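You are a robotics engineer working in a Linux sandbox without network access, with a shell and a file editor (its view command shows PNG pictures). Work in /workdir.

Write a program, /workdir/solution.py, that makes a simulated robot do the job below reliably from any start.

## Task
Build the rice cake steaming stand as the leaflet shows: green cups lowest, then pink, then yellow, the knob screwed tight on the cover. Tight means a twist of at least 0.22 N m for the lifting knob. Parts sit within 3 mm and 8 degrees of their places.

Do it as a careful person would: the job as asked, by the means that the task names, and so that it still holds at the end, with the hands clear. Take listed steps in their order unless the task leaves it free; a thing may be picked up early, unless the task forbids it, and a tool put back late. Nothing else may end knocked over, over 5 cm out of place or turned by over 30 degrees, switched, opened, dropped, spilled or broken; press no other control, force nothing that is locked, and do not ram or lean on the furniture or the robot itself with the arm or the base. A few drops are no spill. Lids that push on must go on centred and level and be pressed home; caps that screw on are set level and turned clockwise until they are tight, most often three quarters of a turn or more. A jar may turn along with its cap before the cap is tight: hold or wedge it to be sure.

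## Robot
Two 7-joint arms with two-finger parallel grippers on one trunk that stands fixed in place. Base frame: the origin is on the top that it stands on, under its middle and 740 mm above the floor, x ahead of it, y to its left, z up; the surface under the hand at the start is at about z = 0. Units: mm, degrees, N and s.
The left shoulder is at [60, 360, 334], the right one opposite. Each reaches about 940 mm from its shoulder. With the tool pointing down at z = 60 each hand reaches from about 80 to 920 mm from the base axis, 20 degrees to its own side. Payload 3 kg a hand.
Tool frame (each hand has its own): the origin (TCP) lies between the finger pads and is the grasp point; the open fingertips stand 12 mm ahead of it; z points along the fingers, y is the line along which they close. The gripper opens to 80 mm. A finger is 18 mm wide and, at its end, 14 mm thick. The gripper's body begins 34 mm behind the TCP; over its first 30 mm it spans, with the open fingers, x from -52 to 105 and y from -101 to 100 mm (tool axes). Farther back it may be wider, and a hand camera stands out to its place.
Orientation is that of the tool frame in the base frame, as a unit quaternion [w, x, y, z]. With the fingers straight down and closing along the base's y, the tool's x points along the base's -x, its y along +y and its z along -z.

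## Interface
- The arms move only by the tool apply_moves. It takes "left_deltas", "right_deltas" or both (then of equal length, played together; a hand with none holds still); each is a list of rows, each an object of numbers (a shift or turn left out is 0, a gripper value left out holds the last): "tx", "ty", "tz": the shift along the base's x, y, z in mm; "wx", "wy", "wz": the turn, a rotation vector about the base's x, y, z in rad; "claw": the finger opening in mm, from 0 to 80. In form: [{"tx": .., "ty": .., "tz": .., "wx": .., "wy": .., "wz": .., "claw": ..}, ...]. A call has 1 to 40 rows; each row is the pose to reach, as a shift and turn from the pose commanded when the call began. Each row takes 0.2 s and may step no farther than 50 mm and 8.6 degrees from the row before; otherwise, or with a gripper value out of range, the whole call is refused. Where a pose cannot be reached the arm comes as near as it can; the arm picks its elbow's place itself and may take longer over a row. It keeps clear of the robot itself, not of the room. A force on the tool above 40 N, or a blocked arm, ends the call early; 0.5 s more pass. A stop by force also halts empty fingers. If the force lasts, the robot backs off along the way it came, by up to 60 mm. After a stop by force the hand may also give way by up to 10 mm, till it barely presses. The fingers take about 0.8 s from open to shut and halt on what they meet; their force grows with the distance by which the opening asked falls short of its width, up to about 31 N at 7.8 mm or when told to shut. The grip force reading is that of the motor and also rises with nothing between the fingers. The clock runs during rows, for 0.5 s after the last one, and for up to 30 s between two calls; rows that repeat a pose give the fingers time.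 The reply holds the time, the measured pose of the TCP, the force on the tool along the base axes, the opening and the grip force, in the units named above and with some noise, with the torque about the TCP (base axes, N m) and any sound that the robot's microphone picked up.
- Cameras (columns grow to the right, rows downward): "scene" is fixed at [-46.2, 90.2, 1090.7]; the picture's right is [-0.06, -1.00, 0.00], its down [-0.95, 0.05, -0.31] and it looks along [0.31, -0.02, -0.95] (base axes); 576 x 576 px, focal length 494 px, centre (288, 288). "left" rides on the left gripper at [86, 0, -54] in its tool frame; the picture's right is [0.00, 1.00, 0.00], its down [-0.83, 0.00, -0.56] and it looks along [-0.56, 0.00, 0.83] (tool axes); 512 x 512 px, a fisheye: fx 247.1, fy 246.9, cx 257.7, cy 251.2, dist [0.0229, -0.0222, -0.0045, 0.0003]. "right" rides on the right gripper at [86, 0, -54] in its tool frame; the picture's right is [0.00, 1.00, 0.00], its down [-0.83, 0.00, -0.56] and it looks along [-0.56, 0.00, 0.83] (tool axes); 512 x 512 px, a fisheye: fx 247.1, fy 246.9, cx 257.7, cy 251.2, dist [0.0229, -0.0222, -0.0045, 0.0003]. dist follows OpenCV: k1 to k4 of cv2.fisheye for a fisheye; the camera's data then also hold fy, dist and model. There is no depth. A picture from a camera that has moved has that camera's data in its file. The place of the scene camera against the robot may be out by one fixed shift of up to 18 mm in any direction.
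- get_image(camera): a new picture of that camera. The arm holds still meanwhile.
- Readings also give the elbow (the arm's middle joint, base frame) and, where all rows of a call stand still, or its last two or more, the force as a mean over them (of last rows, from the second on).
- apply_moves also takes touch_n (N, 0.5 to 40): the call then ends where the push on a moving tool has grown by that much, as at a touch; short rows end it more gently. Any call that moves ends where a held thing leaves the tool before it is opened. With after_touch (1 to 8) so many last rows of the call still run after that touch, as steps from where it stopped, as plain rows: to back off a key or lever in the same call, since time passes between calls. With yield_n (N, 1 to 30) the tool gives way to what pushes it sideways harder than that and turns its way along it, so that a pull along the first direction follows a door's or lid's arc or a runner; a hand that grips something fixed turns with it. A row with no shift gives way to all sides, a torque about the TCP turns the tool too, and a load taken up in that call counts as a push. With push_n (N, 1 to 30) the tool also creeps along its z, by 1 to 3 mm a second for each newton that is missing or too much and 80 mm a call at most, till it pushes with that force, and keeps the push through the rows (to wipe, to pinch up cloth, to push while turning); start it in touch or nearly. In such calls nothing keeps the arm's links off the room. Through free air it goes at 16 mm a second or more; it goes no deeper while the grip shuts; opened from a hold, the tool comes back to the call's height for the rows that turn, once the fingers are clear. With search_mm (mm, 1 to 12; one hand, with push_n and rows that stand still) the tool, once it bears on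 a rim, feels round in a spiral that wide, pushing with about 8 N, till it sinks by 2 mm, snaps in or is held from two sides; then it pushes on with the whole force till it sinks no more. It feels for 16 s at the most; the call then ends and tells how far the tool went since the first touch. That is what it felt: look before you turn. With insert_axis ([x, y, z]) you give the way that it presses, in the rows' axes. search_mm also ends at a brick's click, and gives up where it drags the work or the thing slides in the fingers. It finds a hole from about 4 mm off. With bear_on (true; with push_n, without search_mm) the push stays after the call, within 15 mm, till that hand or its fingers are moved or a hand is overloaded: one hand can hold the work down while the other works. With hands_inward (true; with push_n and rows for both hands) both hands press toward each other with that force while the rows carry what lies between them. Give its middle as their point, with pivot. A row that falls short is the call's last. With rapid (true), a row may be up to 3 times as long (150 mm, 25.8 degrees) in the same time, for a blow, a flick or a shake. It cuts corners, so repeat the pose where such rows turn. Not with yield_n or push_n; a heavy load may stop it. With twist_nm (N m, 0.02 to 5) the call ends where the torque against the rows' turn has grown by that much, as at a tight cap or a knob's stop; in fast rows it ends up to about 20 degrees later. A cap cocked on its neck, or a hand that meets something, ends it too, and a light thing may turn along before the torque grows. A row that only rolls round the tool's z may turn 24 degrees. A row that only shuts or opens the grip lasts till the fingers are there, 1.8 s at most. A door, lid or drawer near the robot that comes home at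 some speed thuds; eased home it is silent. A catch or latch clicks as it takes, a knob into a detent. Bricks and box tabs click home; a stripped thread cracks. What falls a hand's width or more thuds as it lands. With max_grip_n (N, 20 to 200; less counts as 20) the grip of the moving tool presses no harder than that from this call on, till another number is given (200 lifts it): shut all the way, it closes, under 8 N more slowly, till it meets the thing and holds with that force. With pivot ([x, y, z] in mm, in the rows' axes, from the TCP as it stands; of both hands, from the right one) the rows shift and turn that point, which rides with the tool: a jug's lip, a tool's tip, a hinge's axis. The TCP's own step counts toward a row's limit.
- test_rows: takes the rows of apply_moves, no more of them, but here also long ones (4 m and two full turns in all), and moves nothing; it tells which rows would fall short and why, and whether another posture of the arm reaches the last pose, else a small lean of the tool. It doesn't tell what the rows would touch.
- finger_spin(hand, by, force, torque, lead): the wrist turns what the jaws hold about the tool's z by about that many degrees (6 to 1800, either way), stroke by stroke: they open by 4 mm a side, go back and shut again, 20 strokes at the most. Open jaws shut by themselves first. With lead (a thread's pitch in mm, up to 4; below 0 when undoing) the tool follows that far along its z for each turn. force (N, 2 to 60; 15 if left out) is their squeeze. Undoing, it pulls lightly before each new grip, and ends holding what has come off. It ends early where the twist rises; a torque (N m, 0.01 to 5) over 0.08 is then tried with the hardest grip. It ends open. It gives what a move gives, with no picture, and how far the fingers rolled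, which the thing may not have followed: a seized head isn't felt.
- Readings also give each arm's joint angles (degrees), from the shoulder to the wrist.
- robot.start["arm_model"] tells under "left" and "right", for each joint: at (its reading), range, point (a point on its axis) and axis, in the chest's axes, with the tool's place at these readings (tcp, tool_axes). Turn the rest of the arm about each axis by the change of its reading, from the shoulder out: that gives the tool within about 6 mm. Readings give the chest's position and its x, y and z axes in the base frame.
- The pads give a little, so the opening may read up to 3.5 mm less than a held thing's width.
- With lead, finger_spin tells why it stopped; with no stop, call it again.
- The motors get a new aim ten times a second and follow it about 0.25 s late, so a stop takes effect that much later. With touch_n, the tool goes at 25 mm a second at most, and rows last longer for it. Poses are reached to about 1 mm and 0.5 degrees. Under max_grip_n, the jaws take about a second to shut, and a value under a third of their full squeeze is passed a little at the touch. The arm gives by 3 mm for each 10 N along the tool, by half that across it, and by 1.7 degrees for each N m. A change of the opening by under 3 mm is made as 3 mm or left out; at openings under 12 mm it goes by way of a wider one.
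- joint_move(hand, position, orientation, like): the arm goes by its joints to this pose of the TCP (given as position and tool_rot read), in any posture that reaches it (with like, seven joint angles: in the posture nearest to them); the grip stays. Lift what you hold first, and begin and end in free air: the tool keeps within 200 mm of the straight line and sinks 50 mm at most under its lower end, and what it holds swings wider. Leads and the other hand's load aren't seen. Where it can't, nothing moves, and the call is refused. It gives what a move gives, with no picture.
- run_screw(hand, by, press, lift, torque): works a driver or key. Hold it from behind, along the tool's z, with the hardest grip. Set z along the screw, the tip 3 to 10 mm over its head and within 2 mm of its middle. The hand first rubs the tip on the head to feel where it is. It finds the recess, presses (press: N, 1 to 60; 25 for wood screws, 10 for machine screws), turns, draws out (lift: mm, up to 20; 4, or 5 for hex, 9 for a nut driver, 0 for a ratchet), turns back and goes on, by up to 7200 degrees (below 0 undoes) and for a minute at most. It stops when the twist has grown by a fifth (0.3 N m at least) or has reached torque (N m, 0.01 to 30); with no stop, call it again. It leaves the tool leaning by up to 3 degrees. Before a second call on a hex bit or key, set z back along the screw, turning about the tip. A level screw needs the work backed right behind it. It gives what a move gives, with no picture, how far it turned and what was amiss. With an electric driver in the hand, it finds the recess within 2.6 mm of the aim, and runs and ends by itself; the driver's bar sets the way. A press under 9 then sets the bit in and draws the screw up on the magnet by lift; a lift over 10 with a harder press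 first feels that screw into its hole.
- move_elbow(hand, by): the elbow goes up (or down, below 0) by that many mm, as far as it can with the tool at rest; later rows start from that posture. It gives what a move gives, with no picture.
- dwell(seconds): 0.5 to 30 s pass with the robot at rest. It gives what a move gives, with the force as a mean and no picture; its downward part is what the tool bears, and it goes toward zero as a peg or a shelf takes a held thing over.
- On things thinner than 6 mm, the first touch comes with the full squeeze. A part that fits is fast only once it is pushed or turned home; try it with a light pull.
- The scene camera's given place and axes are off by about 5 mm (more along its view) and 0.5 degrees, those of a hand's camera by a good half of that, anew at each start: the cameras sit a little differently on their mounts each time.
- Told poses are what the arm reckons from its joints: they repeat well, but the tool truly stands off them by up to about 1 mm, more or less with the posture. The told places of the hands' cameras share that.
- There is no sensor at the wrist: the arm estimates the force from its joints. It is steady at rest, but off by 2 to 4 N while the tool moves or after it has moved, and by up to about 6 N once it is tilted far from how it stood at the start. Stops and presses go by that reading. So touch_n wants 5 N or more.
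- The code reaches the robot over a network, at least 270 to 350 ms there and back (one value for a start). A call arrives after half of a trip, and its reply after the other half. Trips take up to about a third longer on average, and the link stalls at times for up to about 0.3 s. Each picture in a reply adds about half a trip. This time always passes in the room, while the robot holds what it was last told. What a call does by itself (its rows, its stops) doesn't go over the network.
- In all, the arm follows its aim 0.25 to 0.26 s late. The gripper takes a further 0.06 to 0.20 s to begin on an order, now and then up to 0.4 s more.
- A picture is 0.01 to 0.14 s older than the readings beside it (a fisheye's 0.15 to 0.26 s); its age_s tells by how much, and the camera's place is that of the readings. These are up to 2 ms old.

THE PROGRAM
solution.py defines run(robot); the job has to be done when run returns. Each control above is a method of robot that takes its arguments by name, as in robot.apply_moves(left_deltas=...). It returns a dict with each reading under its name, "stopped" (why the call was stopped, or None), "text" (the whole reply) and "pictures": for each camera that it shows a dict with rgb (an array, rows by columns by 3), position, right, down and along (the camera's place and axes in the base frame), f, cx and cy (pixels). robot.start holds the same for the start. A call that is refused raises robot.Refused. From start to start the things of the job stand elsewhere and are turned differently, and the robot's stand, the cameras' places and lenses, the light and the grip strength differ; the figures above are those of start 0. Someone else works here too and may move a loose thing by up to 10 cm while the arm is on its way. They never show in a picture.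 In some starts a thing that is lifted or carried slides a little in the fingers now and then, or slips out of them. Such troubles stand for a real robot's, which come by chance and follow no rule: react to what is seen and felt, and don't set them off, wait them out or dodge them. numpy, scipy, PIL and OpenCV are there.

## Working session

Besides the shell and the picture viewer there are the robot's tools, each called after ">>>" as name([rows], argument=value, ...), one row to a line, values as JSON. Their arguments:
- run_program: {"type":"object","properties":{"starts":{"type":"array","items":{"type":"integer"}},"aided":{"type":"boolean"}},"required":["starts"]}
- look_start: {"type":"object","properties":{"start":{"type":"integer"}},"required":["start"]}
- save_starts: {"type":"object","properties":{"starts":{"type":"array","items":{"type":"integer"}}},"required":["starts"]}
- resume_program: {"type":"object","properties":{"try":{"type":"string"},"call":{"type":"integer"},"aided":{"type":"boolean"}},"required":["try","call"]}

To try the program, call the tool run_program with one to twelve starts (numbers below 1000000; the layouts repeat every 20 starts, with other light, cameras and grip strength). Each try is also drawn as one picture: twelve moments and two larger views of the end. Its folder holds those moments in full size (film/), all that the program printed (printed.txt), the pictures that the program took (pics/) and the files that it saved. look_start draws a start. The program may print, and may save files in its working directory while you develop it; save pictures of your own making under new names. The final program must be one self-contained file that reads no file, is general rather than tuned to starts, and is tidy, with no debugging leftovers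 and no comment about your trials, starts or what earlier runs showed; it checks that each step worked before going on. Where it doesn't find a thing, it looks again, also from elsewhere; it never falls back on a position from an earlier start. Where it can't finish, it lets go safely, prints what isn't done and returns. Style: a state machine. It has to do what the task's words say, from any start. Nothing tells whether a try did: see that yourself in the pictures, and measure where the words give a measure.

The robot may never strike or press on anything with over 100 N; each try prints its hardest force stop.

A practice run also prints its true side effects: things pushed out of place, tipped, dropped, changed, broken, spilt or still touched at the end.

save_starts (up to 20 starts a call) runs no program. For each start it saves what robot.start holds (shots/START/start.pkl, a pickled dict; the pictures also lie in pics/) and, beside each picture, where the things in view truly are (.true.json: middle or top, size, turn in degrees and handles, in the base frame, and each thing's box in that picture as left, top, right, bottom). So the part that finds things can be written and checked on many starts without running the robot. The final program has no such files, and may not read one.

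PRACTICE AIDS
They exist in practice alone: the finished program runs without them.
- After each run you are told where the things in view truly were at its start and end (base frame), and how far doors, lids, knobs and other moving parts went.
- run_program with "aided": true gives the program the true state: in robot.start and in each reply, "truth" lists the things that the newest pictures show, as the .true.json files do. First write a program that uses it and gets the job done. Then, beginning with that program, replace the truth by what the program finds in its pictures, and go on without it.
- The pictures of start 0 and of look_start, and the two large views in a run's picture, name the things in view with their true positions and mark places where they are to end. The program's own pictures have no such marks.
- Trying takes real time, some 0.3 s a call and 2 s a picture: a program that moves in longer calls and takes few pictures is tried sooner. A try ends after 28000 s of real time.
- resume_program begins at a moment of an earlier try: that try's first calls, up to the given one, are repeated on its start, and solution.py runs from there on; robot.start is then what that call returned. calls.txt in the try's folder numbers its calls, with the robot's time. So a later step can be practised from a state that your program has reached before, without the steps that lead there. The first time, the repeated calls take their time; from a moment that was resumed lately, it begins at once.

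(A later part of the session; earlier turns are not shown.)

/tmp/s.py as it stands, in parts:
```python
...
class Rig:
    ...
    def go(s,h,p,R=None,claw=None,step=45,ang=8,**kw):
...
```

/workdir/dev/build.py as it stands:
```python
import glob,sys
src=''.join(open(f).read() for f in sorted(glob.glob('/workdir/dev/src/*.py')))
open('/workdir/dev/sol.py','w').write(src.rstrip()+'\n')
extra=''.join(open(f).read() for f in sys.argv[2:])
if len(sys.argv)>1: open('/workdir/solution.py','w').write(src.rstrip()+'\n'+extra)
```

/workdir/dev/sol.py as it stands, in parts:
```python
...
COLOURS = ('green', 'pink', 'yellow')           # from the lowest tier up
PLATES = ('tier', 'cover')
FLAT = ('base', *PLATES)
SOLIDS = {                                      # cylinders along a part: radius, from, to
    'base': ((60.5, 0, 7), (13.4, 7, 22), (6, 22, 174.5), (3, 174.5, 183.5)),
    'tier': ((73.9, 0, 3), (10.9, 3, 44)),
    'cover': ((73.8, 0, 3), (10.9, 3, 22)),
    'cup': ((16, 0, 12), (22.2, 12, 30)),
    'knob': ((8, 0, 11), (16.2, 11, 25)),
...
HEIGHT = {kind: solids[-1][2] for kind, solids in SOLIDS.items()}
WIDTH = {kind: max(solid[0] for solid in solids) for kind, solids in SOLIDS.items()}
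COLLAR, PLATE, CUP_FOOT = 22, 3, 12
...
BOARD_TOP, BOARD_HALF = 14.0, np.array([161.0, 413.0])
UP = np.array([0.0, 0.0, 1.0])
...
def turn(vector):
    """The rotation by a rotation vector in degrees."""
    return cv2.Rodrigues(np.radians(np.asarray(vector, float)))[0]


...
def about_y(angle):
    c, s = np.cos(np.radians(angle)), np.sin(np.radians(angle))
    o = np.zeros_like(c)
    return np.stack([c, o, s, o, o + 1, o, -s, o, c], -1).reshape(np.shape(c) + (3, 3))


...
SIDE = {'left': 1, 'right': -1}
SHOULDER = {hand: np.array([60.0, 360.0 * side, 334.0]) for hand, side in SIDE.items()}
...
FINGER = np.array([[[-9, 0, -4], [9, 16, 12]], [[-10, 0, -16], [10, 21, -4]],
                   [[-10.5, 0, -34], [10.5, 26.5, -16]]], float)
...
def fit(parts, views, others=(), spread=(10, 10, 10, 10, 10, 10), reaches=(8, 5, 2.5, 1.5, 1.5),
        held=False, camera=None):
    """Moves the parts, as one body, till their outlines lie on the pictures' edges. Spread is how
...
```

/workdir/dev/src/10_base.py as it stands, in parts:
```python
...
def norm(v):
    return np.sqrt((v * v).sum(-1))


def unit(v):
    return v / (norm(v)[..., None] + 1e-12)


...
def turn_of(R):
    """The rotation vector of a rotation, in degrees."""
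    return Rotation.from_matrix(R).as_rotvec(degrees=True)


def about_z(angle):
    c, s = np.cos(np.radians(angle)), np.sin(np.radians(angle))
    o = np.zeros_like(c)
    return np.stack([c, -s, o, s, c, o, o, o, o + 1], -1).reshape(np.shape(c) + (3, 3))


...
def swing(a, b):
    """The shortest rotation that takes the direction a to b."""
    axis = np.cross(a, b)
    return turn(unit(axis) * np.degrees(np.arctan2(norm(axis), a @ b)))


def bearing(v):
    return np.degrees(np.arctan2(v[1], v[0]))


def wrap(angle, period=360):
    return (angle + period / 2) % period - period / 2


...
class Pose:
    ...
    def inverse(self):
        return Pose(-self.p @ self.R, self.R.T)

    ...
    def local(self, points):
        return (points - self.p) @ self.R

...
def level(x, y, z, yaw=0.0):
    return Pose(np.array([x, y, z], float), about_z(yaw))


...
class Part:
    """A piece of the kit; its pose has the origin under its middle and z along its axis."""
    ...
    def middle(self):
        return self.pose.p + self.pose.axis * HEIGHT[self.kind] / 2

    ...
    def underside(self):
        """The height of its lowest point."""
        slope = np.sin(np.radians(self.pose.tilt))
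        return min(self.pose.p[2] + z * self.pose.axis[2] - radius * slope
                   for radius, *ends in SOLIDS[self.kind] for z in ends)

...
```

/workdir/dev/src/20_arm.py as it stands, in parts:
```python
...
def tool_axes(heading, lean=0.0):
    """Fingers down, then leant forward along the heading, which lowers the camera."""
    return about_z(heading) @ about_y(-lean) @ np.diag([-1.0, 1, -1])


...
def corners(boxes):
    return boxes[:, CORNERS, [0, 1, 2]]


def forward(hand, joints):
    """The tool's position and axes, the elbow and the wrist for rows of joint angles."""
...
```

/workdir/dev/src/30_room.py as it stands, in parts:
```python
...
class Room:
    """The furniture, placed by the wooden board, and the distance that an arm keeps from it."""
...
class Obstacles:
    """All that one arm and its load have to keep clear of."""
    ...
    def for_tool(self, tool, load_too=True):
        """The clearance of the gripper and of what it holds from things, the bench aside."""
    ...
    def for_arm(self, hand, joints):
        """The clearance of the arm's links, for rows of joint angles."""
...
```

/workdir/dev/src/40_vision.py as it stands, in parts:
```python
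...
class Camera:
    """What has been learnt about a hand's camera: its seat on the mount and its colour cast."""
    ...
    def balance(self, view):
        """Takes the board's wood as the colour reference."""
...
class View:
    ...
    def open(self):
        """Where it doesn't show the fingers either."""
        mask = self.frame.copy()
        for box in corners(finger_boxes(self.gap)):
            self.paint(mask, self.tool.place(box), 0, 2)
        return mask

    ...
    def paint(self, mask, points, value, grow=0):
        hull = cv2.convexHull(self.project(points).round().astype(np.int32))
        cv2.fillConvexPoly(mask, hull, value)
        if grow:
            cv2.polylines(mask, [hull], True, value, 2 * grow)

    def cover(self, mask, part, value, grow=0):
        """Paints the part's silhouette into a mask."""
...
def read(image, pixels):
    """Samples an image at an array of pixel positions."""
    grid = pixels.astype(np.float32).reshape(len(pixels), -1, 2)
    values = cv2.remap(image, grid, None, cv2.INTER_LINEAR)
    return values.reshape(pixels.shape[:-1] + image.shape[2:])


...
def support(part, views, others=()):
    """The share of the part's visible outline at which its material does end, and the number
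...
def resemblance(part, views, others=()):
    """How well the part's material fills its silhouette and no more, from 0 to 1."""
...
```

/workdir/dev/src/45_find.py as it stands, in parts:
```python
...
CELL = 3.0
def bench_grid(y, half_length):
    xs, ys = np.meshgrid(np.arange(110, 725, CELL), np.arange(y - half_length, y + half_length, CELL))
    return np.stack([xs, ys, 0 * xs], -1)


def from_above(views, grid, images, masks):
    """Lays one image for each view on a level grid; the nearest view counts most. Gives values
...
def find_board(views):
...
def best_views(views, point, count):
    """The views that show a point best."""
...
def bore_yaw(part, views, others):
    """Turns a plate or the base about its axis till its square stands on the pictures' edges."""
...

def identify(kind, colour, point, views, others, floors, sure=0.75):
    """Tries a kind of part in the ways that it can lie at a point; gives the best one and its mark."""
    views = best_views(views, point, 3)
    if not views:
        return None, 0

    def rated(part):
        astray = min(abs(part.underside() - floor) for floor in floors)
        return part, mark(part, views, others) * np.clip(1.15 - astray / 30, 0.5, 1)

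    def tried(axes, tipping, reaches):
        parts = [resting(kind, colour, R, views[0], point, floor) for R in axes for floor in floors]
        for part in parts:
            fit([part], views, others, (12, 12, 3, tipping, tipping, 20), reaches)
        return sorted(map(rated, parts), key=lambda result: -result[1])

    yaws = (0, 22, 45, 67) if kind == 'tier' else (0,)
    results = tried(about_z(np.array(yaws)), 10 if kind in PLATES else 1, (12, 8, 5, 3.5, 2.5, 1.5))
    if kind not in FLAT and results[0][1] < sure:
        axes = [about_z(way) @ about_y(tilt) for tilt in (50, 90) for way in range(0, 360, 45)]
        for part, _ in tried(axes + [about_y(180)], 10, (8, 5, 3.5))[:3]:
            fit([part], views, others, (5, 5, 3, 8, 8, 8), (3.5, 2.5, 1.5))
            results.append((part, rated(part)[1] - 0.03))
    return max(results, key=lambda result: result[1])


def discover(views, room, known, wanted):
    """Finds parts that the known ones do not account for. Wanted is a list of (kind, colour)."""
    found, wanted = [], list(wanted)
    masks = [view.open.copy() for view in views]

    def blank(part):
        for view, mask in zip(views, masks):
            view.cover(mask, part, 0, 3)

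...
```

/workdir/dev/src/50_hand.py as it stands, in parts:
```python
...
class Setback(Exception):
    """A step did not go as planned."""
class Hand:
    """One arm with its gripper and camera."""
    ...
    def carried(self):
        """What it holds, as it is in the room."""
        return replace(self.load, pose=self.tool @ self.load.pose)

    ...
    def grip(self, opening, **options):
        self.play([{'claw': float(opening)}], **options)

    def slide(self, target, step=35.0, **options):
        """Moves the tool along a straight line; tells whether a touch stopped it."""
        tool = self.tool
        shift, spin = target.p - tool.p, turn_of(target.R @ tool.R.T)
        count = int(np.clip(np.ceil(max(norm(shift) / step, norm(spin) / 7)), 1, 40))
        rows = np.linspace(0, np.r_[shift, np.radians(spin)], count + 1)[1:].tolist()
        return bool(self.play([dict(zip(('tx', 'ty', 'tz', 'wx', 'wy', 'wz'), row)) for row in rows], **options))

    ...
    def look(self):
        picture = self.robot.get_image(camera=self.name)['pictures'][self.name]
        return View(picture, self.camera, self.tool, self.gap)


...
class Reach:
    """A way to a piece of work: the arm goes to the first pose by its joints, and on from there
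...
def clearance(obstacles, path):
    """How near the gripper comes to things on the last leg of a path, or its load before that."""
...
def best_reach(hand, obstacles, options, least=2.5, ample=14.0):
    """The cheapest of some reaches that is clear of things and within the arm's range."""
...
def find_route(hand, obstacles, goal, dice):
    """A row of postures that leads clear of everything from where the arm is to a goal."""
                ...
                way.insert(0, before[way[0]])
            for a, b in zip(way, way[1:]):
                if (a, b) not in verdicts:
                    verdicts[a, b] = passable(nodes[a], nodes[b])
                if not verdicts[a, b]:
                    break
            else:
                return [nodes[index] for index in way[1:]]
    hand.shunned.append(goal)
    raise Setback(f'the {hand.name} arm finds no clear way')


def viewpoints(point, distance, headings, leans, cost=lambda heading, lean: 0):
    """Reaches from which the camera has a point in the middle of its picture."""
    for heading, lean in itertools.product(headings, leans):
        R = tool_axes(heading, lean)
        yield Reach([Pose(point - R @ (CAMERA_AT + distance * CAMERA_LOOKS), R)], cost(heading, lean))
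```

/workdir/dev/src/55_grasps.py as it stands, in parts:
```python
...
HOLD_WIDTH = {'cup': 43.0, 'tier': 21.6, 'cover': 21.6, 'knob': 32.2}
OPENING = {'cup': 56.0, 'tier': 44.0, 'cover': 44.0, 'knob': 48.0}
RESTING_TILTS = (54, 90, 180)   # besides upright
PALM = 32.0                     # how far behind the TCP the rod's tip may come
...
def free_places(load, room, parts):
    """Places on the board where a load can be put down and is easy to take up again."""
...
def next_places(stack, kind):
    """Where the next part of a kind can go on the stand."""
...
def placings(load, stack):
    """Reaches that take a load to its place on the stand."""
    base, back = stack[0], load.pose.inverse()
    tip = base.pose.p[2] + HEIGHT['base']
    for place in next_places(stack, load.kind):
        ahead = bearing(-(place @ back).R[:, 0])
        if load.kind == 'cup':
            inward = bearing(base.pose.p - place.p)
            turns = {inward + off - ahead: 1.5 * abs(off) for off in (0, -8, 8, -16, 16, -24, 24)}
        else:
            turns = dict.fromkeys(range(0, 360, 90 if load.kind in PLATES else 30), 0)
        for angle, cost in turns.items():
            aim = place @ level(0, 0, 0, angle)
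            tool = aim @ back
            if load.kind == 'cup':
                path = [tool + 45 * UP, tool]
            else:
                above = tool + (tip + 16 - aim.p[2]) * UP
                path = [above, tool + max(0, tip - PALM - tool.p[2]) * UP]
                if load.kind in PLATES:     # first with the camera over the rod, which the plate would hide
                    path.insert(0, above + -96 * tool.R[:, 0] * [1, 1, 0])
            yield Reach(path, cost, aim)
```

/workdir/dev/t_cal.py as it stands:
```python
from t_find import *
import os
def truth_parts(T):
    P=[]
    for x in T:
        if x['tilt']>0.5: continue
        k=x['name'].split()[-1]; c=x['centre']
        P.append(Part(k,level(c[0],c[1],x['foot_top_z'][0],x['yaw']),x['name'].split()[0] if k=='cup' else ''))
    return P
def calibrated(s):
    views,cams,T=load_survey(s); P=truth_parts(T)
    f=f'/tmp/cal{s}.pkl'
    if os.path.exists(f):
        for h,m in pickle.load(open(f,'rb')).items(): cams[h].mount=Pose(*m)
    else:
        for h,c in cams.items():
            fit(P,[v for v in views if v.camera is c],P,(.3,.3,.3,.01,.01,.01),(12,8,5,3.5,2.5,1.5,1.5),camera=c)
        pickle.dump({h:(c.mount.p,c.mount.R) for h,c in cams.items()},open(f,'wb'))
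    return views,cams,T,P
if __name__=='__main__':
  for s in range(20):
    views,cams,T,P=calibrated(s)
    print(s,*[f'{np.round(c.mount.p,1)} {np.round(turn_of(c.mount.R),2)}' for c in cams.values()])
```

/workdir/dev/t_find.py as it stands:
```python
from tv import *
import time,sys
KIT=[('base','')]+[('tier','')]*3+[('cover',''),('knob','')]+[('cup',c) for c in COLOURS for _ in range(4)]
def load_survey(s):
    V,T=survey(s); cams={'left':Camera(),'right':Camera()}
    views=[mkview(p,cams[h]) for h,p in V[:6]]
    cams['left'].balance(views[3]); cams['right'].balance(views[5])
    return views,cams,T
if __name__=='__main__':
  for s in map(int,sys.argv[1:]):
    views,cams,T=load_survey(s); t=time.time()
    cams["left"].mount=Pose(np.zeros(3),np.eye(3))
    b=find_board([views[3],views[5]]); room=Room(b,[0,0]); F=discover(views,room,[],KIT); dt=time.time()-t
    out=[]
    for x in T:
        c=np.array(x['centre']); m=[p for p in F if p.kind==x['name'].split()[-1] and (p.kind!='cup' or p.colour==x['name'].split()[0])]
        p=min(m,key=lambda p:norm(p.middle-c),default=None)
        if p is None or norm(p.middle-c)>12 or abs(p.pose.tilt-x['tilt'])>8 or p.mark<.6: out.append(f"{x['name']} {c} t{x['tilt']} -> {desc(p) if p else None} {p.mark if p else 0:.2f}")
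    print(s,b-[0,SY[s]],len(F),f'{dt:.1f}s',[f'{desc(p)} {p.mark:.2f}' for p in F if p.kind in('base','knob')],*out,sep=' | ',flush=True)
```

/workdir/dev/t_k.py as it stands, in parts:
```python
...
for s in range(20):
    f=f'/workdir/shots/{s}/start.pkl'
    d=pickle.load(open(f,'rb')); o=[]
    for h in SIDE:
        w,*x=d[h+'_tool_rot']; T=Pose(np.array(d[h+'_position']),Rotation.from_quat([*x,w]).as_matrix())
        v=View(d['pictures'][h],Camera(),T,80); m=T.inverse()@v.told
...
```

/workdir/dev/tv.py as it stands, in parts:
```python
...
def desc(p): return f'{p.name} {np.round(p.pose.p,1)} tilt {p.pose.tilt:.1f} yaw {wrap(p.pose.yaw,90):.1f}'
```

```bash
cd /workdir/dev; df -h /workdir | tail -1; python3 - <<'E'
p='src/45_find.py'; s=open(p).read()
a=s.index('def discover')
s=s[:a]+'''def levelled(part, floors):
    """Sets a part that stands nearly upright flat on the floor that is nearest to its foot."""
    floor = min(floors, key=lambda floor: abs(part.pose.p[2] - floor))
    if part.pose.tilt < 4 and abs(part.pose.p[2] - floor) < 5:
        part.pose = level(*part.middle[:2], floor, part.pose.yaw)
    return part


def floors_at(point, room, parts, margin):
    """The heights of what a thing near a point may lie on."""
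    plates = [part for part in parts if part.kind in FLAT and part.pose.tilt < 4
              and norm(part.pose.p[:2] - point[:2]) < WIDTH[part.kind] + margin + part.pose.p[2] - BOARD_TOP]
    tops = sorted(part.pose.p[2] + SOLIDS[part.kind][0][2] for part in plates)
    return {*(float(room.floor(point, side * margin)) for side in (-1, 1)), *(top for top in tops[-1:] if top > 20)}


def discover(views, room, known, wanted):
    """Finds parts that the known ones do not account for. Wanted is a list of (kind, colour)."""
    found, wanted = [], list(wanted)
    grid = bench_grid(room.board[1], 660)
    offsets = CELL * np.hypot(*np.mgrid[-32:33, -32:33])
    searches = [('steel', 18, 72, 0.45, [('tier', ''), ('cover', ''), ('base', '')])]
    searches += [(colour, 32, 24, 0.1, [('cup', colour)]) for colour in COLOURS]
    searches += [('black', 24, 15, 0.45, [('knob', '')])]
    for tint, height, radius, least, sorts in searches:
        core, halo = offsets < radius, (offsets > radius + 5) & (offsets < radius + 14)
        kernel = (core / core.sum() - (tint not in COLOURS) * 0.7 * halo / halo.sum()).astype(np.float32)
        masks, tried = [view.open.copy() for view in views], np.zeros(grid.shape[:2], bool)
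        for view, mask in zip(views, masks):
            for strip in np.array_split(room.leaflet.reshape(22, 30, 3), 6, axis=1):
                view.paint(mask, strip.reshape(-1, 3), 0, 8)
        explained = [part for part in known + found if tint not in COLOURS or part.colour == tint]
        for _ in range(12):
            if not any(sort in wanted for sort in sorts):
                break
            for (view, mask), part in itertools.product(zip(views, masks), explained):
                view.cover(mask, part, 0, 3)
            amount = from_above(views, grid + height * UP, [view.tint(tint) for view in views], masks)
            match = np.where(tried, 0, cv2.filter2D(np.where(amount == 0, 0, (amount + 1) / 2), -1, kernel))
            if match.max() < least:
                break
            point = grid.reshape(-1, 3)[match.argmax()] + height * UP
            tried |= norm(grid[..., :2] - point[:2]) < 1.2 * radius
            floors, explained = floors_at(point, room, known, 15), []
            for sort in sorts:
                part, sureness = identify(*sort, point, views, known + found, floors)
                if sureness > (0.7 if tint == 'steel' else 0.4):
                    explained = [part]
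                    if sort in wanted:
                        wanted.remove(sort)
                        found.append(levelled(part, floors))
                        part.checked = tint == 'steel' or (tint != 'black' and sureness > 0.55 and part.pose.tilt < 5)
                    break
    return found


'''
open(p,'w').write(s)
p='src/55_grasps.py'; s=open(p).read()
s=s.replace('''    for place in next_places(stack, load.kind):
        ahead =''','''    fingers = back.place(corners(FINGER))[..., 2].min()
    if fingers < CUP_FOOT - 2 if load.kind == 'cup' else load.pose.tilt < 180 - SLANT[load.kind]:
        return
    for place in next_places(stack, load.kind):
        ahead =''')
s=s.replace("RESTING_TILTS =","SLANT = {'tier': 14, 'cover': 14, 'knob': 6}     # how far askew in the fingers they may go on\nRESTING_TILTS =")
open(p,'w').write(s)
E
cat > src/60_job.py <<'E'
# ---------------------------------------------------------------- the job

PATIENCE = 9                    # setbacks that are put up with for one part
LOOSELY = (16, 10, 6, 3.5, 2.5, 1.5, 1.5)       # reaches, in pixels, to follow a part that has moved


class Job:
    """The state machine: each state is a method that gives the next one."""

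    def __init__(self, robot):
        readings = dict(robot.start)
        self.hands = {name: Hand(robot, name, readings) for name in SIDE}
        self.room = Room((374, 50), robot.start['pictures']['scene']['position'], doubt=200)
        self.stack, self.loose = [], []         # the parts on the stand, and the others
        self.hand = self.hands['left']          # the hand at work
        self.part = self.reach = None
        self.calibrated = False
        self.setbacks = 0
        self.dice = np.random.default_rng(0)

    def run(self, state):
        while state:
            try:
                state = state()
            except Setback as setback:
                print(f'Setback: {setback}.')
                self.setbacks += 1
                state = self.recover if self.setbacks <= PATIENCE else self.give_up

    # ------------------------------------------------------------ moving about

    @property
    def parts(self):
        return self.stack + self.loose

    def other(self, hand):
        return self.hands['left' if hand.name == 'right' else 'right']

    def nearest_hands(self, point):
        return sorted(self.hands.values(), key=lambda hand: norm(point - SHOULDER[hand.name]))

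    def obstacles(self, hand, parts, gap, load=None, now=False):
        """What is in a hand's way, with the other arm where it waits, or where it is now."""
        other = self.other(hand)
        joints = other.joints if now or other.home is None else other.home
        return Obstacles(self.room, parts, other.name, joints, gap, load)

    def travel(self, hand, joints):
        self.hand = hand
        obstacles = self.obstacles(hand, self.parts, hand.gap, hand.load, now=True)
        hand.travel(find_route(hand, obstacles, joints, self.dice))

    def park(self, hand):
        if hand.home is None:
            options = [Reach([Pose(SHOULDER[hand.name] + about_z(way) @ [380, 0, 30], tool_axes(way))], -abs(way))
                       for way in SIDE[hand.name] * np.arange(-15, 76, 15)]
            reach = best_reach(hand, self.obstacles(hand, [], 80), options, 25, 50)
            if not reach:
                raise Setback(f'the {hand.name} arm has no place to wait')
            hand.home = reach.joints
        if norm(hand.tool.p - forward(hand.name, hand.home)[0]) > 20:
            self.travel(hand, hand.home)

    def begin(self, hand, reach):
        """Takes a hand to the first pose of a reach, with the other arm out of the way."""
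        self.park(self.other(hand))
        self.travel(hand, reach.joints)

    def view_of(self, hands, point, distance, heading, lean):
        """Takes a picture of a point, about from the given distance and side."""
        def cost(other_heading, other_lean):
            return abs(other_heading - heading) + 2 * abs(other_lean - lean)

        for hand, farther in itertools.product(hands, (1, 1.3)):
            options = viewpoints(point, distance * farther, heading + np.arange(-180, 180, 15),
                                 lean + np.array([0, -12, 12]), cost)
            reach = best_reach(hand, self.obstacles(hand, self.parts, hand.gap), options, 15, 30)
            if reach:
                self.begin(hand, reach)
                return hand.look()
        raise Setback('no place was found to look from')

    def placing_obstacles(self, hand, load):
        """A load is made to fit what it goes on, which therefore is no obstacle."""
        beside = [part for part in self.stack if part.kind != 'tier'] if load.kind == 'cup' else []
        return self.obstacles(hand, self.loose + beside, OPENING[load.kind], load)

    # ------------------------------------------------------------ keeping track

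    def sight_load(self, hand, view):
        """Measures how the load sits in the fingers."""
        part = hand.carried
        fit([part], [view], (), (5, 1, 5, 1, 8, 8), LOOSELY, held=True)
        if part.kind == 'cover':
            bore_yaw(part, [view], ())
            fit([part], [view], (), (1, 1, 1, 1, 1, 4), (1.5, 1.5), held=True)
        if mark(part, [view], ()) < 0.3:
            raise Setback(f'the {part.name} is not seen in the fingers')
        hand.load.pose = view.tool.inverse() @ part.pose

    def sight_stand(self, views, others):
        """Follows the stand by its top plate and what is on it."""
        top = max(index for index, part in enumerate(self.stack) if part.kind in FLAT)
        lead, before = self.stack[top], self.stack[top].pose
        fit(self.stack[top:], views, others, (6, 6, 1, 0.3, 0.3, 6), LOOSELY[1:])
        if mark(lead, views, others) < 0.25:
            raise Setback('the stand is not where it was')
        for part in self.stack[:top]:
            part.pose += (lead.pose.p - before.p) * [1, 1, 0]

    def sight_rod(self, view, others):
        base = self.stack[0]
        fit([base], [view], others, (1.5, 1.5, 0.5, 0.05, 0.05, 3), (2.5, 2.5, 1.5, 1.5))

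    def find_placed(self, views, places):
        """Counts the next part as done if the views show it in one of the places."""
        kind, colour = LEAFLET[len(self.stack)]
        for place in places:
            part = Part(kind, place, colour, True)
            fit([part], views, self.parts, (2, 2, 5, 4, 4, 5), LOOSELY[2:])
            off = place.local(part.pose.p)
            if mark(part, views, self.parts) > 0.45 and norm(off[:2]) < 3.5 and abs(off[2]) < 4 and part.pose.tilt < 7:
                part.pose = level(*part.pose.p[:2], place.p[2], part.pose.yaw)
                self.stack.append(part)
                self.setbacks = 0
                print(f'The {part.name} is in place.')
                return True
        return False

    # ------------------------------------------------------------ states: getting to know the scene

    def clear(self):
        """Takes the hands up and back from wherever they start."""
        hands = sorted(self.hands.values(), key=lambda hand: -SIDE[hand.name] * hand.tool.p[1])
        for hand in hands:
            x, y, z = hand.tool.p
            hand.slide(Pose(np.array([min(x, 460), y + 40 * SIDE[hand.name], max(z, 340)]), hand.tool.R))
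        for hand in hands[::-1] if self.setbacks % 2 else hands:
            self.park(hand)
        return self.orient

    def orient(self):
        """Finds the board, which tells where the furniture is, and the stand's base on it."""
        views = []
        for hand in self.hands.values():
            y = SIDE[hand.name] * 110 + self.dice.uniform(-30, 30) * min(self.setbacks, 3)
            views.append(self.view_of([hand], np.array([526, y, BOARD_TOP]), 420, 0, -10))
            hand.camera.balance(views[-1])
        board = find_board(views)
        if board is None:
            raise Setback('the board is not in sight')
        room = Room(board, self.room.tripod)
        self.stack = discover(views, room, [], LEAFLET[:1])
        if not self.stack:
            raise Setback('the base is not in sight')
        self.room = room
        for hand in self.hands.values():
            hand.home = None
        return self.calibrate

    def calibrate(self):
        """Learns how each camera sits on its mount from a round of looks at the base."""
        base = self.stack[0]
        for hand in (self.hand, self.other(self.hand)):
            facing = bearing(base.pose.p - SHOULDER[hand.name]) * 0.5
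            views = [self.view_of([hand], base.pose.p + 60 * UP, distance, facing + side, lean)
                     for side, lean, distance in ((-85, 5, 300), (-40, -30, 290), (0, 15, 330), (40, -15, 270), (85, 5, 300))]
            base.pose = level(*base.pose.p[:2], BOARD_TOP, base.pose.yaw)
            fit([base], views, (), (10, 10, 0.5, 0.1, 0.1, 0.1), LOOSELY, camera=hand.camera)
            bore_yaw(base, views, ())
            fit([base], views, (), (3, 3, 0.5, 0.1, 0.1, 5), (2.5, 1.5, 1.5), camera=hand.camera)
            if mark(base, views, ()) < 0.6:
                self.stack, hand.camera.mount = [], Camera().mount
                raise Setback('the base is not where it was')
        self.calibrated = True
        return self.survey

    def survey(self):
        """Looks over the whole bench; from other places each time that this has to be repeated."""
        views, stray = [], min(self.setbacks, 4) / 4
        for offset in SIDE[self.hand.name] * np.array([430, 150, -150, -430]):
            point = np.r_[self.room.board + [152, offset] + stray * self.dice.uniform(-90, 50, 2), BOARD_TOP]
            hands = [self.hands['left' if offset > 0 else 'right']]
            views.append(self.view_of(hands, point, 420, stray * self.dice.uniform(-50, 50), -10))
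        self.loose = []
        self.sight_stand(best_views(views, self.stack[0].middle, 2), self.stack)
        if len(self.stack) > 1 or self.setbacks:
            kind = LEAFLET[len(self.stack)][0]
            if kind != 'knob':
                self.find_placed(best_views(views, self.stack[-1].middle, 2), next_places(self.stack, kind))
        self.loose = discover(views, self.room, self.stack, LEAFLET[len(self.stack):])
        return self.choose

    # ------------------------------------------------------------ states: one part

    def choose(self):
        """Settles which part is taken next, with which hand and in which hold."""
        sort = LEAFLET[len(self.stack)]
        parts = [part for part in self.loose if part.sort == sort]
        if not parts:
            raise Setback(f'no {" ".join(sort[::-1]).strip()} is in sight')
        parts.sort(key=lambda part: (not part.checked or part.pose.tilt > 15, norm(part.pose.p - self.stack[0].pose.p)))
        for holds, self.part in itertools.product((working_holds, shifting_holds), parts):
            if not self.part.checked:
                return self.inspect
            others = [part for part in self.parts if part is not self.part]
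            for hand in self.nearest_hands(self.part.middle):
                self.reach = best_reach(hand, self.obstacles(hand, others, OPENING[sort[0]]), holds(self.part))
                if self.reach and (holds is shifting_holds or self.can_place(hand, others)):
                    self.park(self.other(hand))
                    self.hand = hand
                    return self.approach
        raise Setback(f'no {parts[0].name} can be reached')

    def can_place(self, hand, others):
        load = replace(self.part, pose=self.reach.aim.inverse())
        self.loose.remove(self.part)
        reach = best_reach(hand, self.placing_obstacles(hand, load), placings(load, self.stack))
        self.loose.append(self.part)
        return reach

    def inspect(self):
        """Looks closely from two sides to tell which way a part lies."""
        part, hands = self.part, self.nearest_hands(self.part.middle)
        others = [other for other in self.parts if other is not part]
        facing = bearing(part.middle - SHOULDER[hands[0].name])
        views = [self.view_of(hands, part.middle, 170, facing + side, -8) for side in (-55, 55)]
        floors = floors_at(part.middle, self.room, others, 20)
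        found, sureness = identify(*part.sort, part.middle, views, others, floors, sure=1)
        if sureness < 0.45:
            raise Setback(f'the {part.name} is not where it was')
        part.pose, part.checked = levelled(found, floors).pose, True
        return self.choose

    def approach(self):
        """Goes above the part and makes sure that it and its neighbours are still there."""
        hand, part = self.hand, self.part
        hand.grip(OPENING[part.kind])
        self.begin(hand, self.reach)
        view = hand.look()
        others = [other for other in self.parts if other is not part]
        tipping = 0.5 if part.pose.tilt < 0.1 else 2
        fit([part], [view], others, (6, 6, 1.5 * tipping, tipping, tipping, 5), LOOSELY)
        if mark(part, [view], others) < 0.4:
            raise Setback(f'the {part.name} is not where it was')
        for other in self.loose:
            if other is not part and norm(other.middle - part.middle) < 200 and missing(other, view, self.parts):
                raise Setback(f'the {other.name} is not where it was')
        tool = part.pose @ self.reach.aim
        if norm(tool.p - self.reach.path[-1].p) > 6:
            return self.choose
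        self.reach.path[-1] = tool
        return self.grasp

    def grasp(self):
        hand, part = self.hand, self.part
        above, tool = self.reach.path
        hand.go(tool, 8, touch_n=10)
        hand.grip(0, max_grip_n=20 if part.kind == 'cup' else 200)
        if abs(hand.gap - HOLD_WIDTH[part.kind]) > 3:
            raise Setback(f'the fingers missed the {part.name}')
        pose = hand.tool.inverse() @ part.pose
        pose = Pose(pose.p, swing(pose.axis, unit(pose.axis * [1, 0, 1])) @ pose.R)
        hand.load = replace(part, pose=Pose(pose.p * [1, 0, 1], pose.R))
        self.loose.remove(part)
        hand.go(above)
        return self.carry

    def carry(self):
        """Brings the load to the stand and measures both in one picture."""
        hand, load = self.hand, self.hand.load
        obstacles = self.placing_obstacles(hand, load)
        planned = best_reach(hand, obstacles, placings(load, self.stack))
        if not planned:
            return self.put_aside
        self.begin(hand, planned)
        view = hand.look()
        self.sight_load(hand, view)
        others = [*self.parts, hand.carried]
        self.sight_stand([view], others)
        if load.kind in PLATES:
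            self.sight_rod(view, others)
        self.reach = min(placings(load, self.stack), default=None, key=lambda reach: (
            norm(reach.path[0].p - hand.tool.p) + norm(turn_of(reach.path[0].R @ hand.tool.R.T))))
        if (not self.reach or norm(self.reach.path[0].p - hand.tool.p) > 12
                or norm(turn_of(self.reach.path[0].R @ hand.tool.R.T)) > 15
                or clearance(self.placing_obstacles(hand, load), self.reach.path) < 1.5):
            self.setbacks += 0.25
            return self.carry
        return {'cup': self.seat, 'knob': self.screw}.get(load.kind, self.thread)

    def seat(self):
        """Lowers a cup into its seat."""
        hand, work = self.hand, self.reach.path[-1]
        hand.go(work + 22 * UP)
        hand.slide(work + -0.5 * UP, 4, touch_n=7)
        if hand.tool.p[2] > work.p[2] + 3:
            raise Setback('the cup did not go into its seat')
        return self.release

    def thread(self):
        """Lowers a plate over the rod, as far as the gripper's palm lets it."""
        hand = self.hand
        above, work = self.reach.path[-2:]
        hand.go(above)
        hand.go(above + -12 * UP)
        hand.slide(above + -36 * UP, 2.5, touch_n=7)
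        if hand.tool.p[2] < above.p[2] - 33:
            hand.slide(work, 5, touch_n=12)
        if hand.tool.p[2] > work.p[2] + 3:
            raise Setback(f'the {hand.load.name} did not go over the rod')
        return self.release

    def release(self):
        hand = self.hand
        hand.grip(OPENING[hand.load.kind])
        hand.load = None
        hand.go(self.reach.path[-2])
        if not self.find_placed([hand.look()], [self.reach.aim]):
            raise Setback('the part does not sit in its place')
        return self.choose

    def put_aside(self):
        """Puts the load down on the board, as nearly upright as can be, to take it anew."""
        hand, load = self.hand, self.hand.load
        obstacles = self.obstacles(hand, self.parts, OPENING[load.kind], load)
        reach = best_reach(hand, obstacles, free_places(load, self.room, self.parts))
        if not reach:
            raise Setback(f'there is no place to put the {load.name} down')
        self.begin(hand, reach)
        self.sight_load(hand, hand.look())
        hand.slide(hand.tool + (BOARD_TOP - hand.carried.underside()) * UP, 5, touch_n=6)
        hand.grip(OPENING[load.kind])
        self.loose.append(replace(hand.carried, checked=False))
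        hand.load = None
        hand.go(reach.path[0])
        self.setbacks += 0.5
        return self.choose

    # ------------------------------------------------------------ states: the end

    def screw(self):
        return None

    def recover(self):
        """Gets the hand clear after a setback, and picks the job up from what is known."""
        hand = self.hand
        if hand.load and abs(hand.gap - HOLD_WIDTH[hand.load.kind]) > 3:
            hand.load = None
        if not hand.load and hand.gap < 50:
            hand.grip(hand.gap + 14)
        self.rise(hand)
        if hand.load:
            return self.carry
        if not self.stack:
            return self.clear
        return self.survey if self.calibrated else self.calibrate

    def rise(self, hand):
        lowest = self.obstacles(hand, [], hand.gap, hand.load).lowest(hand.tool)
        goal = HEADROOM + 6
        if self.stack and norm((hand.tool.p - self.stack[0].pose.p)[:2]) < 30:
            goal = BOARD_TOP + HEIGHT['base'] + 16
        elif self.stack and norm((hand.tool.p - self.stack[0].pose.p)[:2]) < 70:
            goal = max(goal, self.stack[-1].pose.p[2] + 55)
        if lowest < goal:
            hand.slide(hand.tool + (goal - lowest) * UP, 15)

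    def give_up(self):
        print('Not done:', ', '.join(' '.join(sort[::-1]).strip() for sort in LEAFLET[len(self.stack):]))


def run(robot):
    job = Job(robot)
    job.run(job.clear)
E
python3 - <<'E'
p='/workdir/dev/src/45_find.py'; s=open(p).read()
s=s.replace('''def identify(''','''def missing(part, view, others):
    """Whether the view shows plainly that the part is not there."""
    return support(part, [view], others)[1] > 50 and resemblance(part, [view], others) < 0.25


def identify(''')
open(p,'w').write(s)
E
cat > harness.py <<'E'

# ======== dev harness ========
import pickle as _pk, time as _time, os as _os, glob as _glob, traceback as _tb
def _desc(p): return f'{p.name} {np.round(p.pose.p,1).tolist()} t{p.pose.tilt:.1f} y{wrap(p.pose.yaw,90):.1f}'
def _log(*a):
    with open('log.txt','a') as f: print(*a,file=f)
class _Robot:
    def __init__(s,r): s.r=r; s.n=0; s.start=r.start; s.Refused=r.Refused; s.job=None; s.state=''
    def __getattr__(s,k):
        f=getattr(s.r,k)
        def g(**a):
            s.n+=1
            try: rep=f(**a)
            except s.r.Refused as e:
                _log(s.n,k,'REFUSED',e,{x:np.round(v,1).tolist() if isinstance(v,list) and not isinstance(v[0],dict) else '' for x,v in a.items()}); raise
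            if k=='get_image':
                _log(s.n,'look',a['camera'])
                with open('looks.pkl','ab') as o: _pk.dump((s.n,s.state,a['camera'],_pk.dumps(s.job),rep.get('truth')),o)
            elif 'clock' in rep:
                h=a.get('hand') or ('left' if 'left_deltas' in a else 'right')
                ex=[l[:150] for l in rep['text'].split('\n') if l.strip() and not l.startswith(('clock','left_','right_','chest','left joints','right joints','truth'))]
                last={x:round(v,2) for x,v in a[h+'_deltas'][-1].items() if abs(v)>.005 or x=='claw'} if h+'_deltas' in a else (np.round(a['like']).astype(int).tolist() if 'like' in a else a)
                _log(s.n,f"{rep['clock']:.0f}s",k[:5],h[0],last,'->',list(rep[h+'_position']),np.round(rep[h+'_joint angles']).astype(int).tolist(),'g',rep[h+'_finger_gap'],'F',list(rep[h+'_wrist_force']),'T',rep[h+'_wrist_torque'][2],*ex)
            return rep
        return g
Hand.__getstate__=lambda s:{k:({x:y for x,y in v.items() if x not in('pictures','arm_model','truth')} if k=='readings' else v) for k,v in s.__dict__.items() if k!='robot'}
_mark=mark
def _wrap(name):
    f=getattr(Job,name)
    def g(self):
        r=self.hands['left'].robot; r.state=name
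        _log(f'--- {name} @{r.n} step {len(self.stack)}')
        with open('states.pkl','ab') as o: _pk.dump((r.n,name,self.hands['left'].readings['clock'],_pk.dumps(self)),o)
        t=_time.process_time()
        try: return f(self)
        except Setback as e:
            _log('!!! setback',e); raise
        finally:
            dt=_time.process_time()-t
            if dt>1.5: _log(f'    cpu {dt:.1f}')
            if name=='calibrate': _log('   ',*[f'{np.round(h.camera.mount.p,1)} {np.round(turn_of(h.camera.mount.R),2)}' for h in self.hands.values()],_desc(self.stack[0]) if self.stack else '')
            if name=='survey': _log('   ',*map(_desc,self.parts),sep=' | ')
            if name in('inspect','approach'): _log('   ',_desc(self.part))
            if name=='carry' and self.hand.load: _log('    load',_desc(self.hand.load),'rod',_desc(self.stack[0]),'top',_desc([p for p in self.stack if p.kind in FLAT][-1]))
            if name=='release': _log('   ',_desc(self.stack[-1]))
    g.__name__=name; setattr(Job,name,g)
for _n in 'clear orient calibrate survey choose inspect approach grasp carry seat thread release put_aside screw tighten review finish recover give_up'.split():
    if hasattr(Job,_n): _wrap(_n)
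def _stream(f):
    with open(f,'rb') as o:
        while True:
            try: yield _pk.load(o)
            except EOFError: return
_print=print
def print(*a,**k):
    if k or not str(a[0]).startswith('The '): _print(*a,**k)
def _mark_logged(part,views,others):
    import sys
    m=_mark(part,views,others); c=sys._getframe(1).f_code.co_name
    if c not in('rated',): _log(f'    mark[{c}] {m:.2f} {_desc(part)}')
    return m
mark=_mark_logged
def run(robot):
    import sys,types
    mod=types.ModuleType('sol'); mod.__dict__.update(globals()); sys.modules['sol']=mod
    for c in (Job,Hand,Camera,Pose,Part,Room,Reach): c.__module__='sol'
    r=_Robot(robot); t0=_time.time()
    if robot.start['clock']>0:
        src,name=open('/workdir/dev/resume.txt').read().split()[:2]
        n,_,_,blob=[x for x in _stream(f'/workdir/runs/{src}/states.pkl') if x[1]==name and abs(x[2]-robot.start['clock'])<3][-1]
        job=_pk.loads(blob); readings=dict(job.hands['left'].readings); readings.update(robot.start); r.n=n
        for h in job.hands.values(): h.robot=r; h.readings=readings
        state=getattr(job,name)
    else:
        job=Job(r); state=job.clear
    r.job=job
    try: job.run(state)
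    except Exception: _print(_tb.format_exc()[-1500:])
    _print(f'calls {r.n} clock {job.hand.readings["clock"]} real {_time.time()-t0:.0f} cpu {_time.process_time():.0f} step {len(job.stack)}')
E
python3 build.py; python3 -c "import sol"
```

```text
/dev/vda        252G  1.9G   80G   3% /
```

```bash
cd /workdir/dev; cat > t_plan.py <<'E'
from t_cal import *
import sol,glob
def layout(s):
    f=f'/tmp/lay{s}.pkl'
    if os.path.exists(f): return pickle.load(open(f,'rb'))
    views,cams,T,P=calibrated(s); b=find_board([views[3],views[5]]); room=Room(b,[0,0]); F=discover(views,room,[],KIT)
    for x in T:
        c=np.array(x['centre']); p=min(F,key=lambda p:norm(p.middle-c))
        if p.kind=='cup' and x['tilt']>30:
            d=np.abs(c[:2]-b)-BOARD_HALF; way=(180 if c[0]<300 else 0) if d[0]>d[1] else -90
            R=about_z(way)@about_y(x['tilt']); p.pose=Pose(c-15*R[:,2],R)
    k=[p for p in F if p.kind=='knob'][0]
    if s not in(3,6,7,14): k.pose=level(*k.middle[:2],14)
    for p in F: p.checked=True
    pickle.dump((b,F),open(f,'wb')); return b,F
class Fake:
    class Refused(Exception): pass
    def __init__(s,start): s.start=start; s.r=dict(start); s.n=0; s.trav=0
    def put(s,h,q):
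        p,R=forward(h,q)[:2]; s.trav+=np.abs(q-s.r[h+'_joint angles']).max(); s.n+=1
        s.r.update({h+'_position':p,h+'_tool_rot':np.roll(Rotation.from_matrix(R).as_quat(),1),h+'_joint angles':q}); return dict(s.r,stopped=None)
    def joint_move(s,hand,like,**k): return s.put(hand,np.array(like))
    def apply_moves(s,**k):
        h='left' if 'left_deltas' in k else 'right'; row=k[h+'_deltas'][-1]; H=s.job.hands[h]
        if 'claw' in row:
            s.n+=1; s.r[h+'_finger_gap']=row['claw'] or HOLD_WIDTH[s.job.part.kind]; return dict(s.r,stopped=None)
        T=H.tool; T=Pose(T.p+[row['tx'],row['ty'],row['tz']],turn(np.degrees([row['wx'],row['wy'],row['wz']]))@T.R)
        Q=inverse(h,T)
        if not len(Q): return dict(s.r,stopped=None)
        return s.put(h,Q[norm(Q-H.joints).argmin()])
sol.Hand.look=lambda s:None
sol.fit=lambda *a,**k:None; sol.mark=lambda *a:1; sol.missing=lambda *a:False; sol.bore_yaw=lambda *a:None
class J(Job):
    def sight_load(s,*a): pass
    def orient(s):
        for hand in s.hands.values(): s.view_of([hand], np.array([526, SIDE[hand.name]*110, BOARD_TOP]), 420, 0, -10)
        s.room=Room(s.b,s.room.tripod); s.stack=[p for p in s.F if p.kind=='base']
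        for h in s.hands.values(): h.home=None
        return s.calibrate
    def survey(s):
        sol.discover=lambda *a:list(s.keep); sol.best_views=lambda *a:[]
        s.keep=s.loose or [p for p in s.F if p.kind!='base']; s.find_placed=lambda *a:False
        r=Job.survey(s); del s.find_placed; return r
    def inspect(s):
        sol.identify=lambda *a,**k:(s.part,1); return Job.inspect(s)
    def grasp(s):
        s.notes.append(f'{s.hand.name[0]}{s.reach.cost:.0f}'); return Job.grasp(s)
    def carry(s):
        r=Job.carry(s)
        if r==s.put_aside: s.notes[-1]+=f'[shift {desc(s.part)}]'
        return r
    def screw(s): s.stack.append(s.hand.load); return None
sol.print=lambda *a:(print('   ',len(job.stack),*a) if not a[0].startswith('The') else None)
for s in map(int,sys.argv[1:]):
    d=pickle.load(open(f'/workdir/shots/{s}/start.pkl','rb')); r=Fake(d); job=r.job=J(r); job.b,job.F=layout(s); job.notes=[]
    for p in job.F: p.checked=p.kind in FLAT or (p.kind=='cup' and p.pose.tilt<5)
    t=time.time(); job.run(job.clear)
    print(s,len(job.stack),f'{time.time()-t:.0f}s calls {r.n} trav {r.trav:.0f}',*job.notes,flush=True)
E
timeout 550 python3 t_plan.py 0
```

```text
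Traceback (most recent call last):
  File "/workdir/dev/t_plan.py", line 57, in <module>
    t=time.time(); job.run(job.clear)
                   ~~~~~~~^^^^^^^^^^^
  File "/workdir/dev/sol.py", line 1198, in run
    state = state()
  File "/workdir/dev/sol.py", line 1337, in calibrate
    base = self.stack[0]
           ~~~~~~~~~~^^^
IndexError: list index out of range
```

```bash
cd /workdir/dev; wc src/*.py; python3 - <<'E'
from t_cal import *
b,F=pickle.load(open('/tmp/lay0.pkl','rb'))
for p in F: print(desc(p))
E
```

```text
  178   806  6073 src/10_base.py
   72   460  3401 src/20_arm.py
   96   622  5113 src/30_room.py
  339  2044 16440 src/40_vision.py
  162  1071  7942 src/45_find.py
  222  1147 10159 src/50_hand.py
  105   790  5659 src/55_grasps.py
  375  1892 17764 src/60_job.py
 1549  8832 72551 total
tier [555.5 214.9   0. ] tilt 0.0 yaw 0.0
tier [515.4 479.9  14. ] tilt 0.0 yaw 0.0
tier [295.8 266.9  14. ] tilt 0.0 yaw 0.0
green cup [ 374. -264.   14.] tilt 0.0 yaw 0.0
green cup [299. -93.  14.] tilt 0.0 yaw 0.0
green cup [299. -21.  14.] tilt 0.0 yaw 0.0
green cup [377. -93.  14.] tilt 0.0 yaw 0.0
pink cup [476. -96.  14.] tilt 0.0 yaw 0.0
pink cup [455. -36.  14.] tilt 0.0 yaw 0.0
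pink cup [ 461.9 -342.9    0. ] tilt 0.0 yaw 0.0
pink cup [184.6  42.4   0. ] tilt 0.0 yaw 0.0
yellow cup [ 467. -222.   14.] tilt 0.0 yaw 0.0
yellow cup [ 215.6 -108.     0. ] tilt 0.0 yaw 0.0
yellow cup [ 371. -192.   14.] tilt 0.0 yaw 0.0
yellow cup [380. -18.  14.] tilt 0.0 yaw 0.0
knob [474.2  51.9  14. ] tilt 0.0 yaw 0.0
```

```bash
cd /workdir/dev; rm -f /tmp/lay*.pkl; python3 - <<'E'
s=open('t_plan.py').read()
a=s.index('class Fake')
open('t_lay.py','w').write(s[:a]+"if __name__=='__main__':\n    for s in map(int,sys.argv[1:]): print(s,len(layout(s)[1]),end='; ')\n")
open('t_plan.py','w').write('from t_lay import *\n'+s[a:])
E
(python3 t_lay.py 0 1 2 3 4 5 6 7 8 9 & python3 t_lay.py 10 11 12 13 14 15 16 17 18 19; wait); timeout 300 python3 t_plan.py 0
```

```text
10 18; 11 18; 12 18; 13 18; 14 18; 15 18; 16 18; 17 18; 18 18; 19 18; 0 18; 1 18; 2 18; 3 18; 4 18; 5 18; 6 18; 7 18; 8 18; 9 18;     6 Setback: the left arm finds no clear way.
    6 Setback: the left arm finds no clear way.
    6 Setback: the left arm finds no clear way.
    6 Setback: the left arm finds no clear way.
    6 Setback: the left arm finds no clear way.
    6 Setback: the left arm finds no clear way.
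    6 Setback: the left arm finds no clear way.
    6 Setback: the left arm finds no clear way.
    10 Setback: the left arm finds no clear way.
    10 Setback: the left arm finds no clear way.
    10 Setback: the left arm finds no clear way.
0 18 61s calls 326 trav 8567 l144 r74 r31 r41 r52 l157 r48 r34 r47 l198[shift pink cup [186.7  44.3   0. ] tilt 0.0 yaw 0.1] l33 l49 r43 r62 r30 r34 l34 l34
```

```bash
cd /workdir/dev; cat > t_dbg.py <<'E'
import sys; sys.argv=sys.argv[:1]+sys.argv[1:]
src=open('t_plan.py').read(); a=src.index('for s in map(int')
exec(src[:a])
fr=sol.find_route; cnt=0
def fr2(hand,obs,goal,dice):
    global cnt
    try: return fr(hand,obs,goal,dice)
    except Setback:
        cnt+=1
        if cnt<=int(os.environ.get('N',2)):
            print(hand.name,np.round(hand.joints),np.round(goal),hand.load and hand.load.name)
            for q in np.linspace(hand.joints,goal,9):
                T=Pose(*forward(hand.name,q)[:2]); print('  ',np.round(T.p),f'tilt {180-T.tilt:.0f} tool {obs.for_tool(T):.0f} arm {obs.for_arm(hand.name,q):.0f} low {obs.lowest(T):.0f}')
        else: sys.exit()
        raise
sol.find_route=fr2
exec(src[a:])
E
N=2 python3 t_dbg.py 0
```

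```text
left [-117.   17.   98.  164.  137.  -25.  -99.] [ 20. -11.  29. 143.   7.  47. -14.] tier
   [237. 472. 110.] tilt 0 tool 21 arm 60 low 74
   [316. 475. 101.] tilt 10 tool 76 arm 96 low 53
   [397. 440. 106.] tilt 18 tool 47 arm 134 low 49
   [459. 371. 121.] tilt 23 tool 46 arm 149 low 58
   [490. 280. 142.] tilt 25 tool 77 arm 147 low 77
   [484. 186. 165.] tilt 24 tool 79 arm 139 low 102
   [450. 107. 190.] tilt 19 tool 67 arm 119 low 132
   [403.  51. 217.] tilt 11 tool 31 arm 102 low 168
   [357.  19. 249.] tilt 0 tool 25 arm 91 low 213
    6 Setback: the left arm finds no clear way.
left [-117.   17.   98.  164.  137.  -25.  -99.] [ -6. -17.  55. 142.  18.  49. -22.] tier
   [237. 472. 110.] tilt 0 tool 21 arm 60 low 74
   [317. 476. 105.] tilt 11 tool 78 arm 95 low 56
   [398. 443. 113.] tilt 19 tool 52 arm 134 low 55
   [461. 375. 130.] tilt 25 tool 48 arm 150 low 67
   [493. 285. 152.] tilt 27 tool 85 arm 143 low 86
   [490. 192. 174.] tilt 25 tool 86 arm 127 low 110
   [457. 111. 196.] tilt 20 tool 74 arm 94 low 137
   [408.  53. 220.] tilt 11 tool 35 arm 69 low 170
   [357.  19. 249.] tilt 0 tool 25 arm 52 low 213
    6 Setback: the left arm finds no clear way.
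```

```bash
cd /workdir/dev; cat > /tmp/p.py <<'E'
s=open('/workdir/dev/sol.py').read()
s=s.replace("    hand.shunned.append(goal)\n","""    import builtins
    for (a,b),v in list(verdicts.items())[:25]: builtins.print(a,b,v,np.round(nodes[b]),np.round(forward(hand.name,nodes[b])[0]))
    builtins.print(len(nodes),len(verdicts),sum(verdicts.values()))
    hand.shunned.append(goal)\n""")
open('/workdir/dev/sol.py','w').write(s)
E
python3 /tmp/p.py; N=0 python3 t_dbg.py 0; python3 build.py
```

```text
0 1 False [ 20. -11.  29. 143.   7.  47. -14.] [357.  19. 249.]
0 4 False [ 19. -13.  30. 142.   9.  51. -15.] [357.  19. 270.]
0 3 False [-35. -28.  44. 154.  58.  41. -37.] [490. 280. 270.]
0 2 False [-81. -92.  47. 174.  47.  96. -18.] [237. 472. 270.]
0 14 False [  0.  -1.  43. 128.  18.  45. -10.] [446. -32. 291.]
0 15 False [  6.  -7.  37. 133.   5.  53. -10.] [415.  17. 282.]
0 11 False [-24. -39.  30. 162.  54.  49. -41.] [427. 292. 279.]
0 13 False [-16.  -3.  48. 133.   3.  49.  -1.] [487.  93. 257.]
0 12 False [-13. -36.  35. 147.  22.  65. -13.] [405. 199. 329.]
0 9 False [-48. -37.  50. 154.  33.  57.  -7.] [436. 346. 259.]
0 10 False [-64. -22.  63. 127.  21.  65.  -8.] [555. 326. 341.]
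0 6 False [-74. -41.  48. 156.  35.  59.  -5.] [378. 523. 265.]
0 8 False [-45. -47.  36. 152.  27.  71.   0.] [400. 386. 337.]
0 16 False [ 26.  12.  25. 111.  -6.  58.  -3.] [ 440. -100.  290.]
0 7 False [-74. -80.  28. 172.  27.  87. -31.] [213. 496. 309.]
0 5 False [-88. -92.  45. 174.  45.  96. -25.] [217. 493. 275.]
0 41 False [-16.   8.  38. 135.  27.  29. -28.] [559. 138. 205.]
0 48 False [  9. -17.  41. 142.  14.  51.  -6.] [341.  12. 270.]
0 39 False [-32.   2.  29. 130.  31.  45. -45.] [601. 344. 257.]
0 50 False [ 16. -28.  35. 150.  19.  56. -15.] [307.  52. 284.]
0 45 False [ -8.  14.  28. 121.  13.  43. -29.] [605. 137. 223.]
0 31 False [-60. -22.  34. 147.  47.  50. -50.] [487. 504. 293.]
0 46 False [  3. -19.  42. 133.  14.  62.  -5.] [377.  17. 333.]
0 40 False [-31.  18.  28. 122.  22.  40. -45.] [648. 363. 195.]
0 34 False [-62. -29.  43. 153.  25.  52. -42.] [424. 491. 253.]
53 52 0
```

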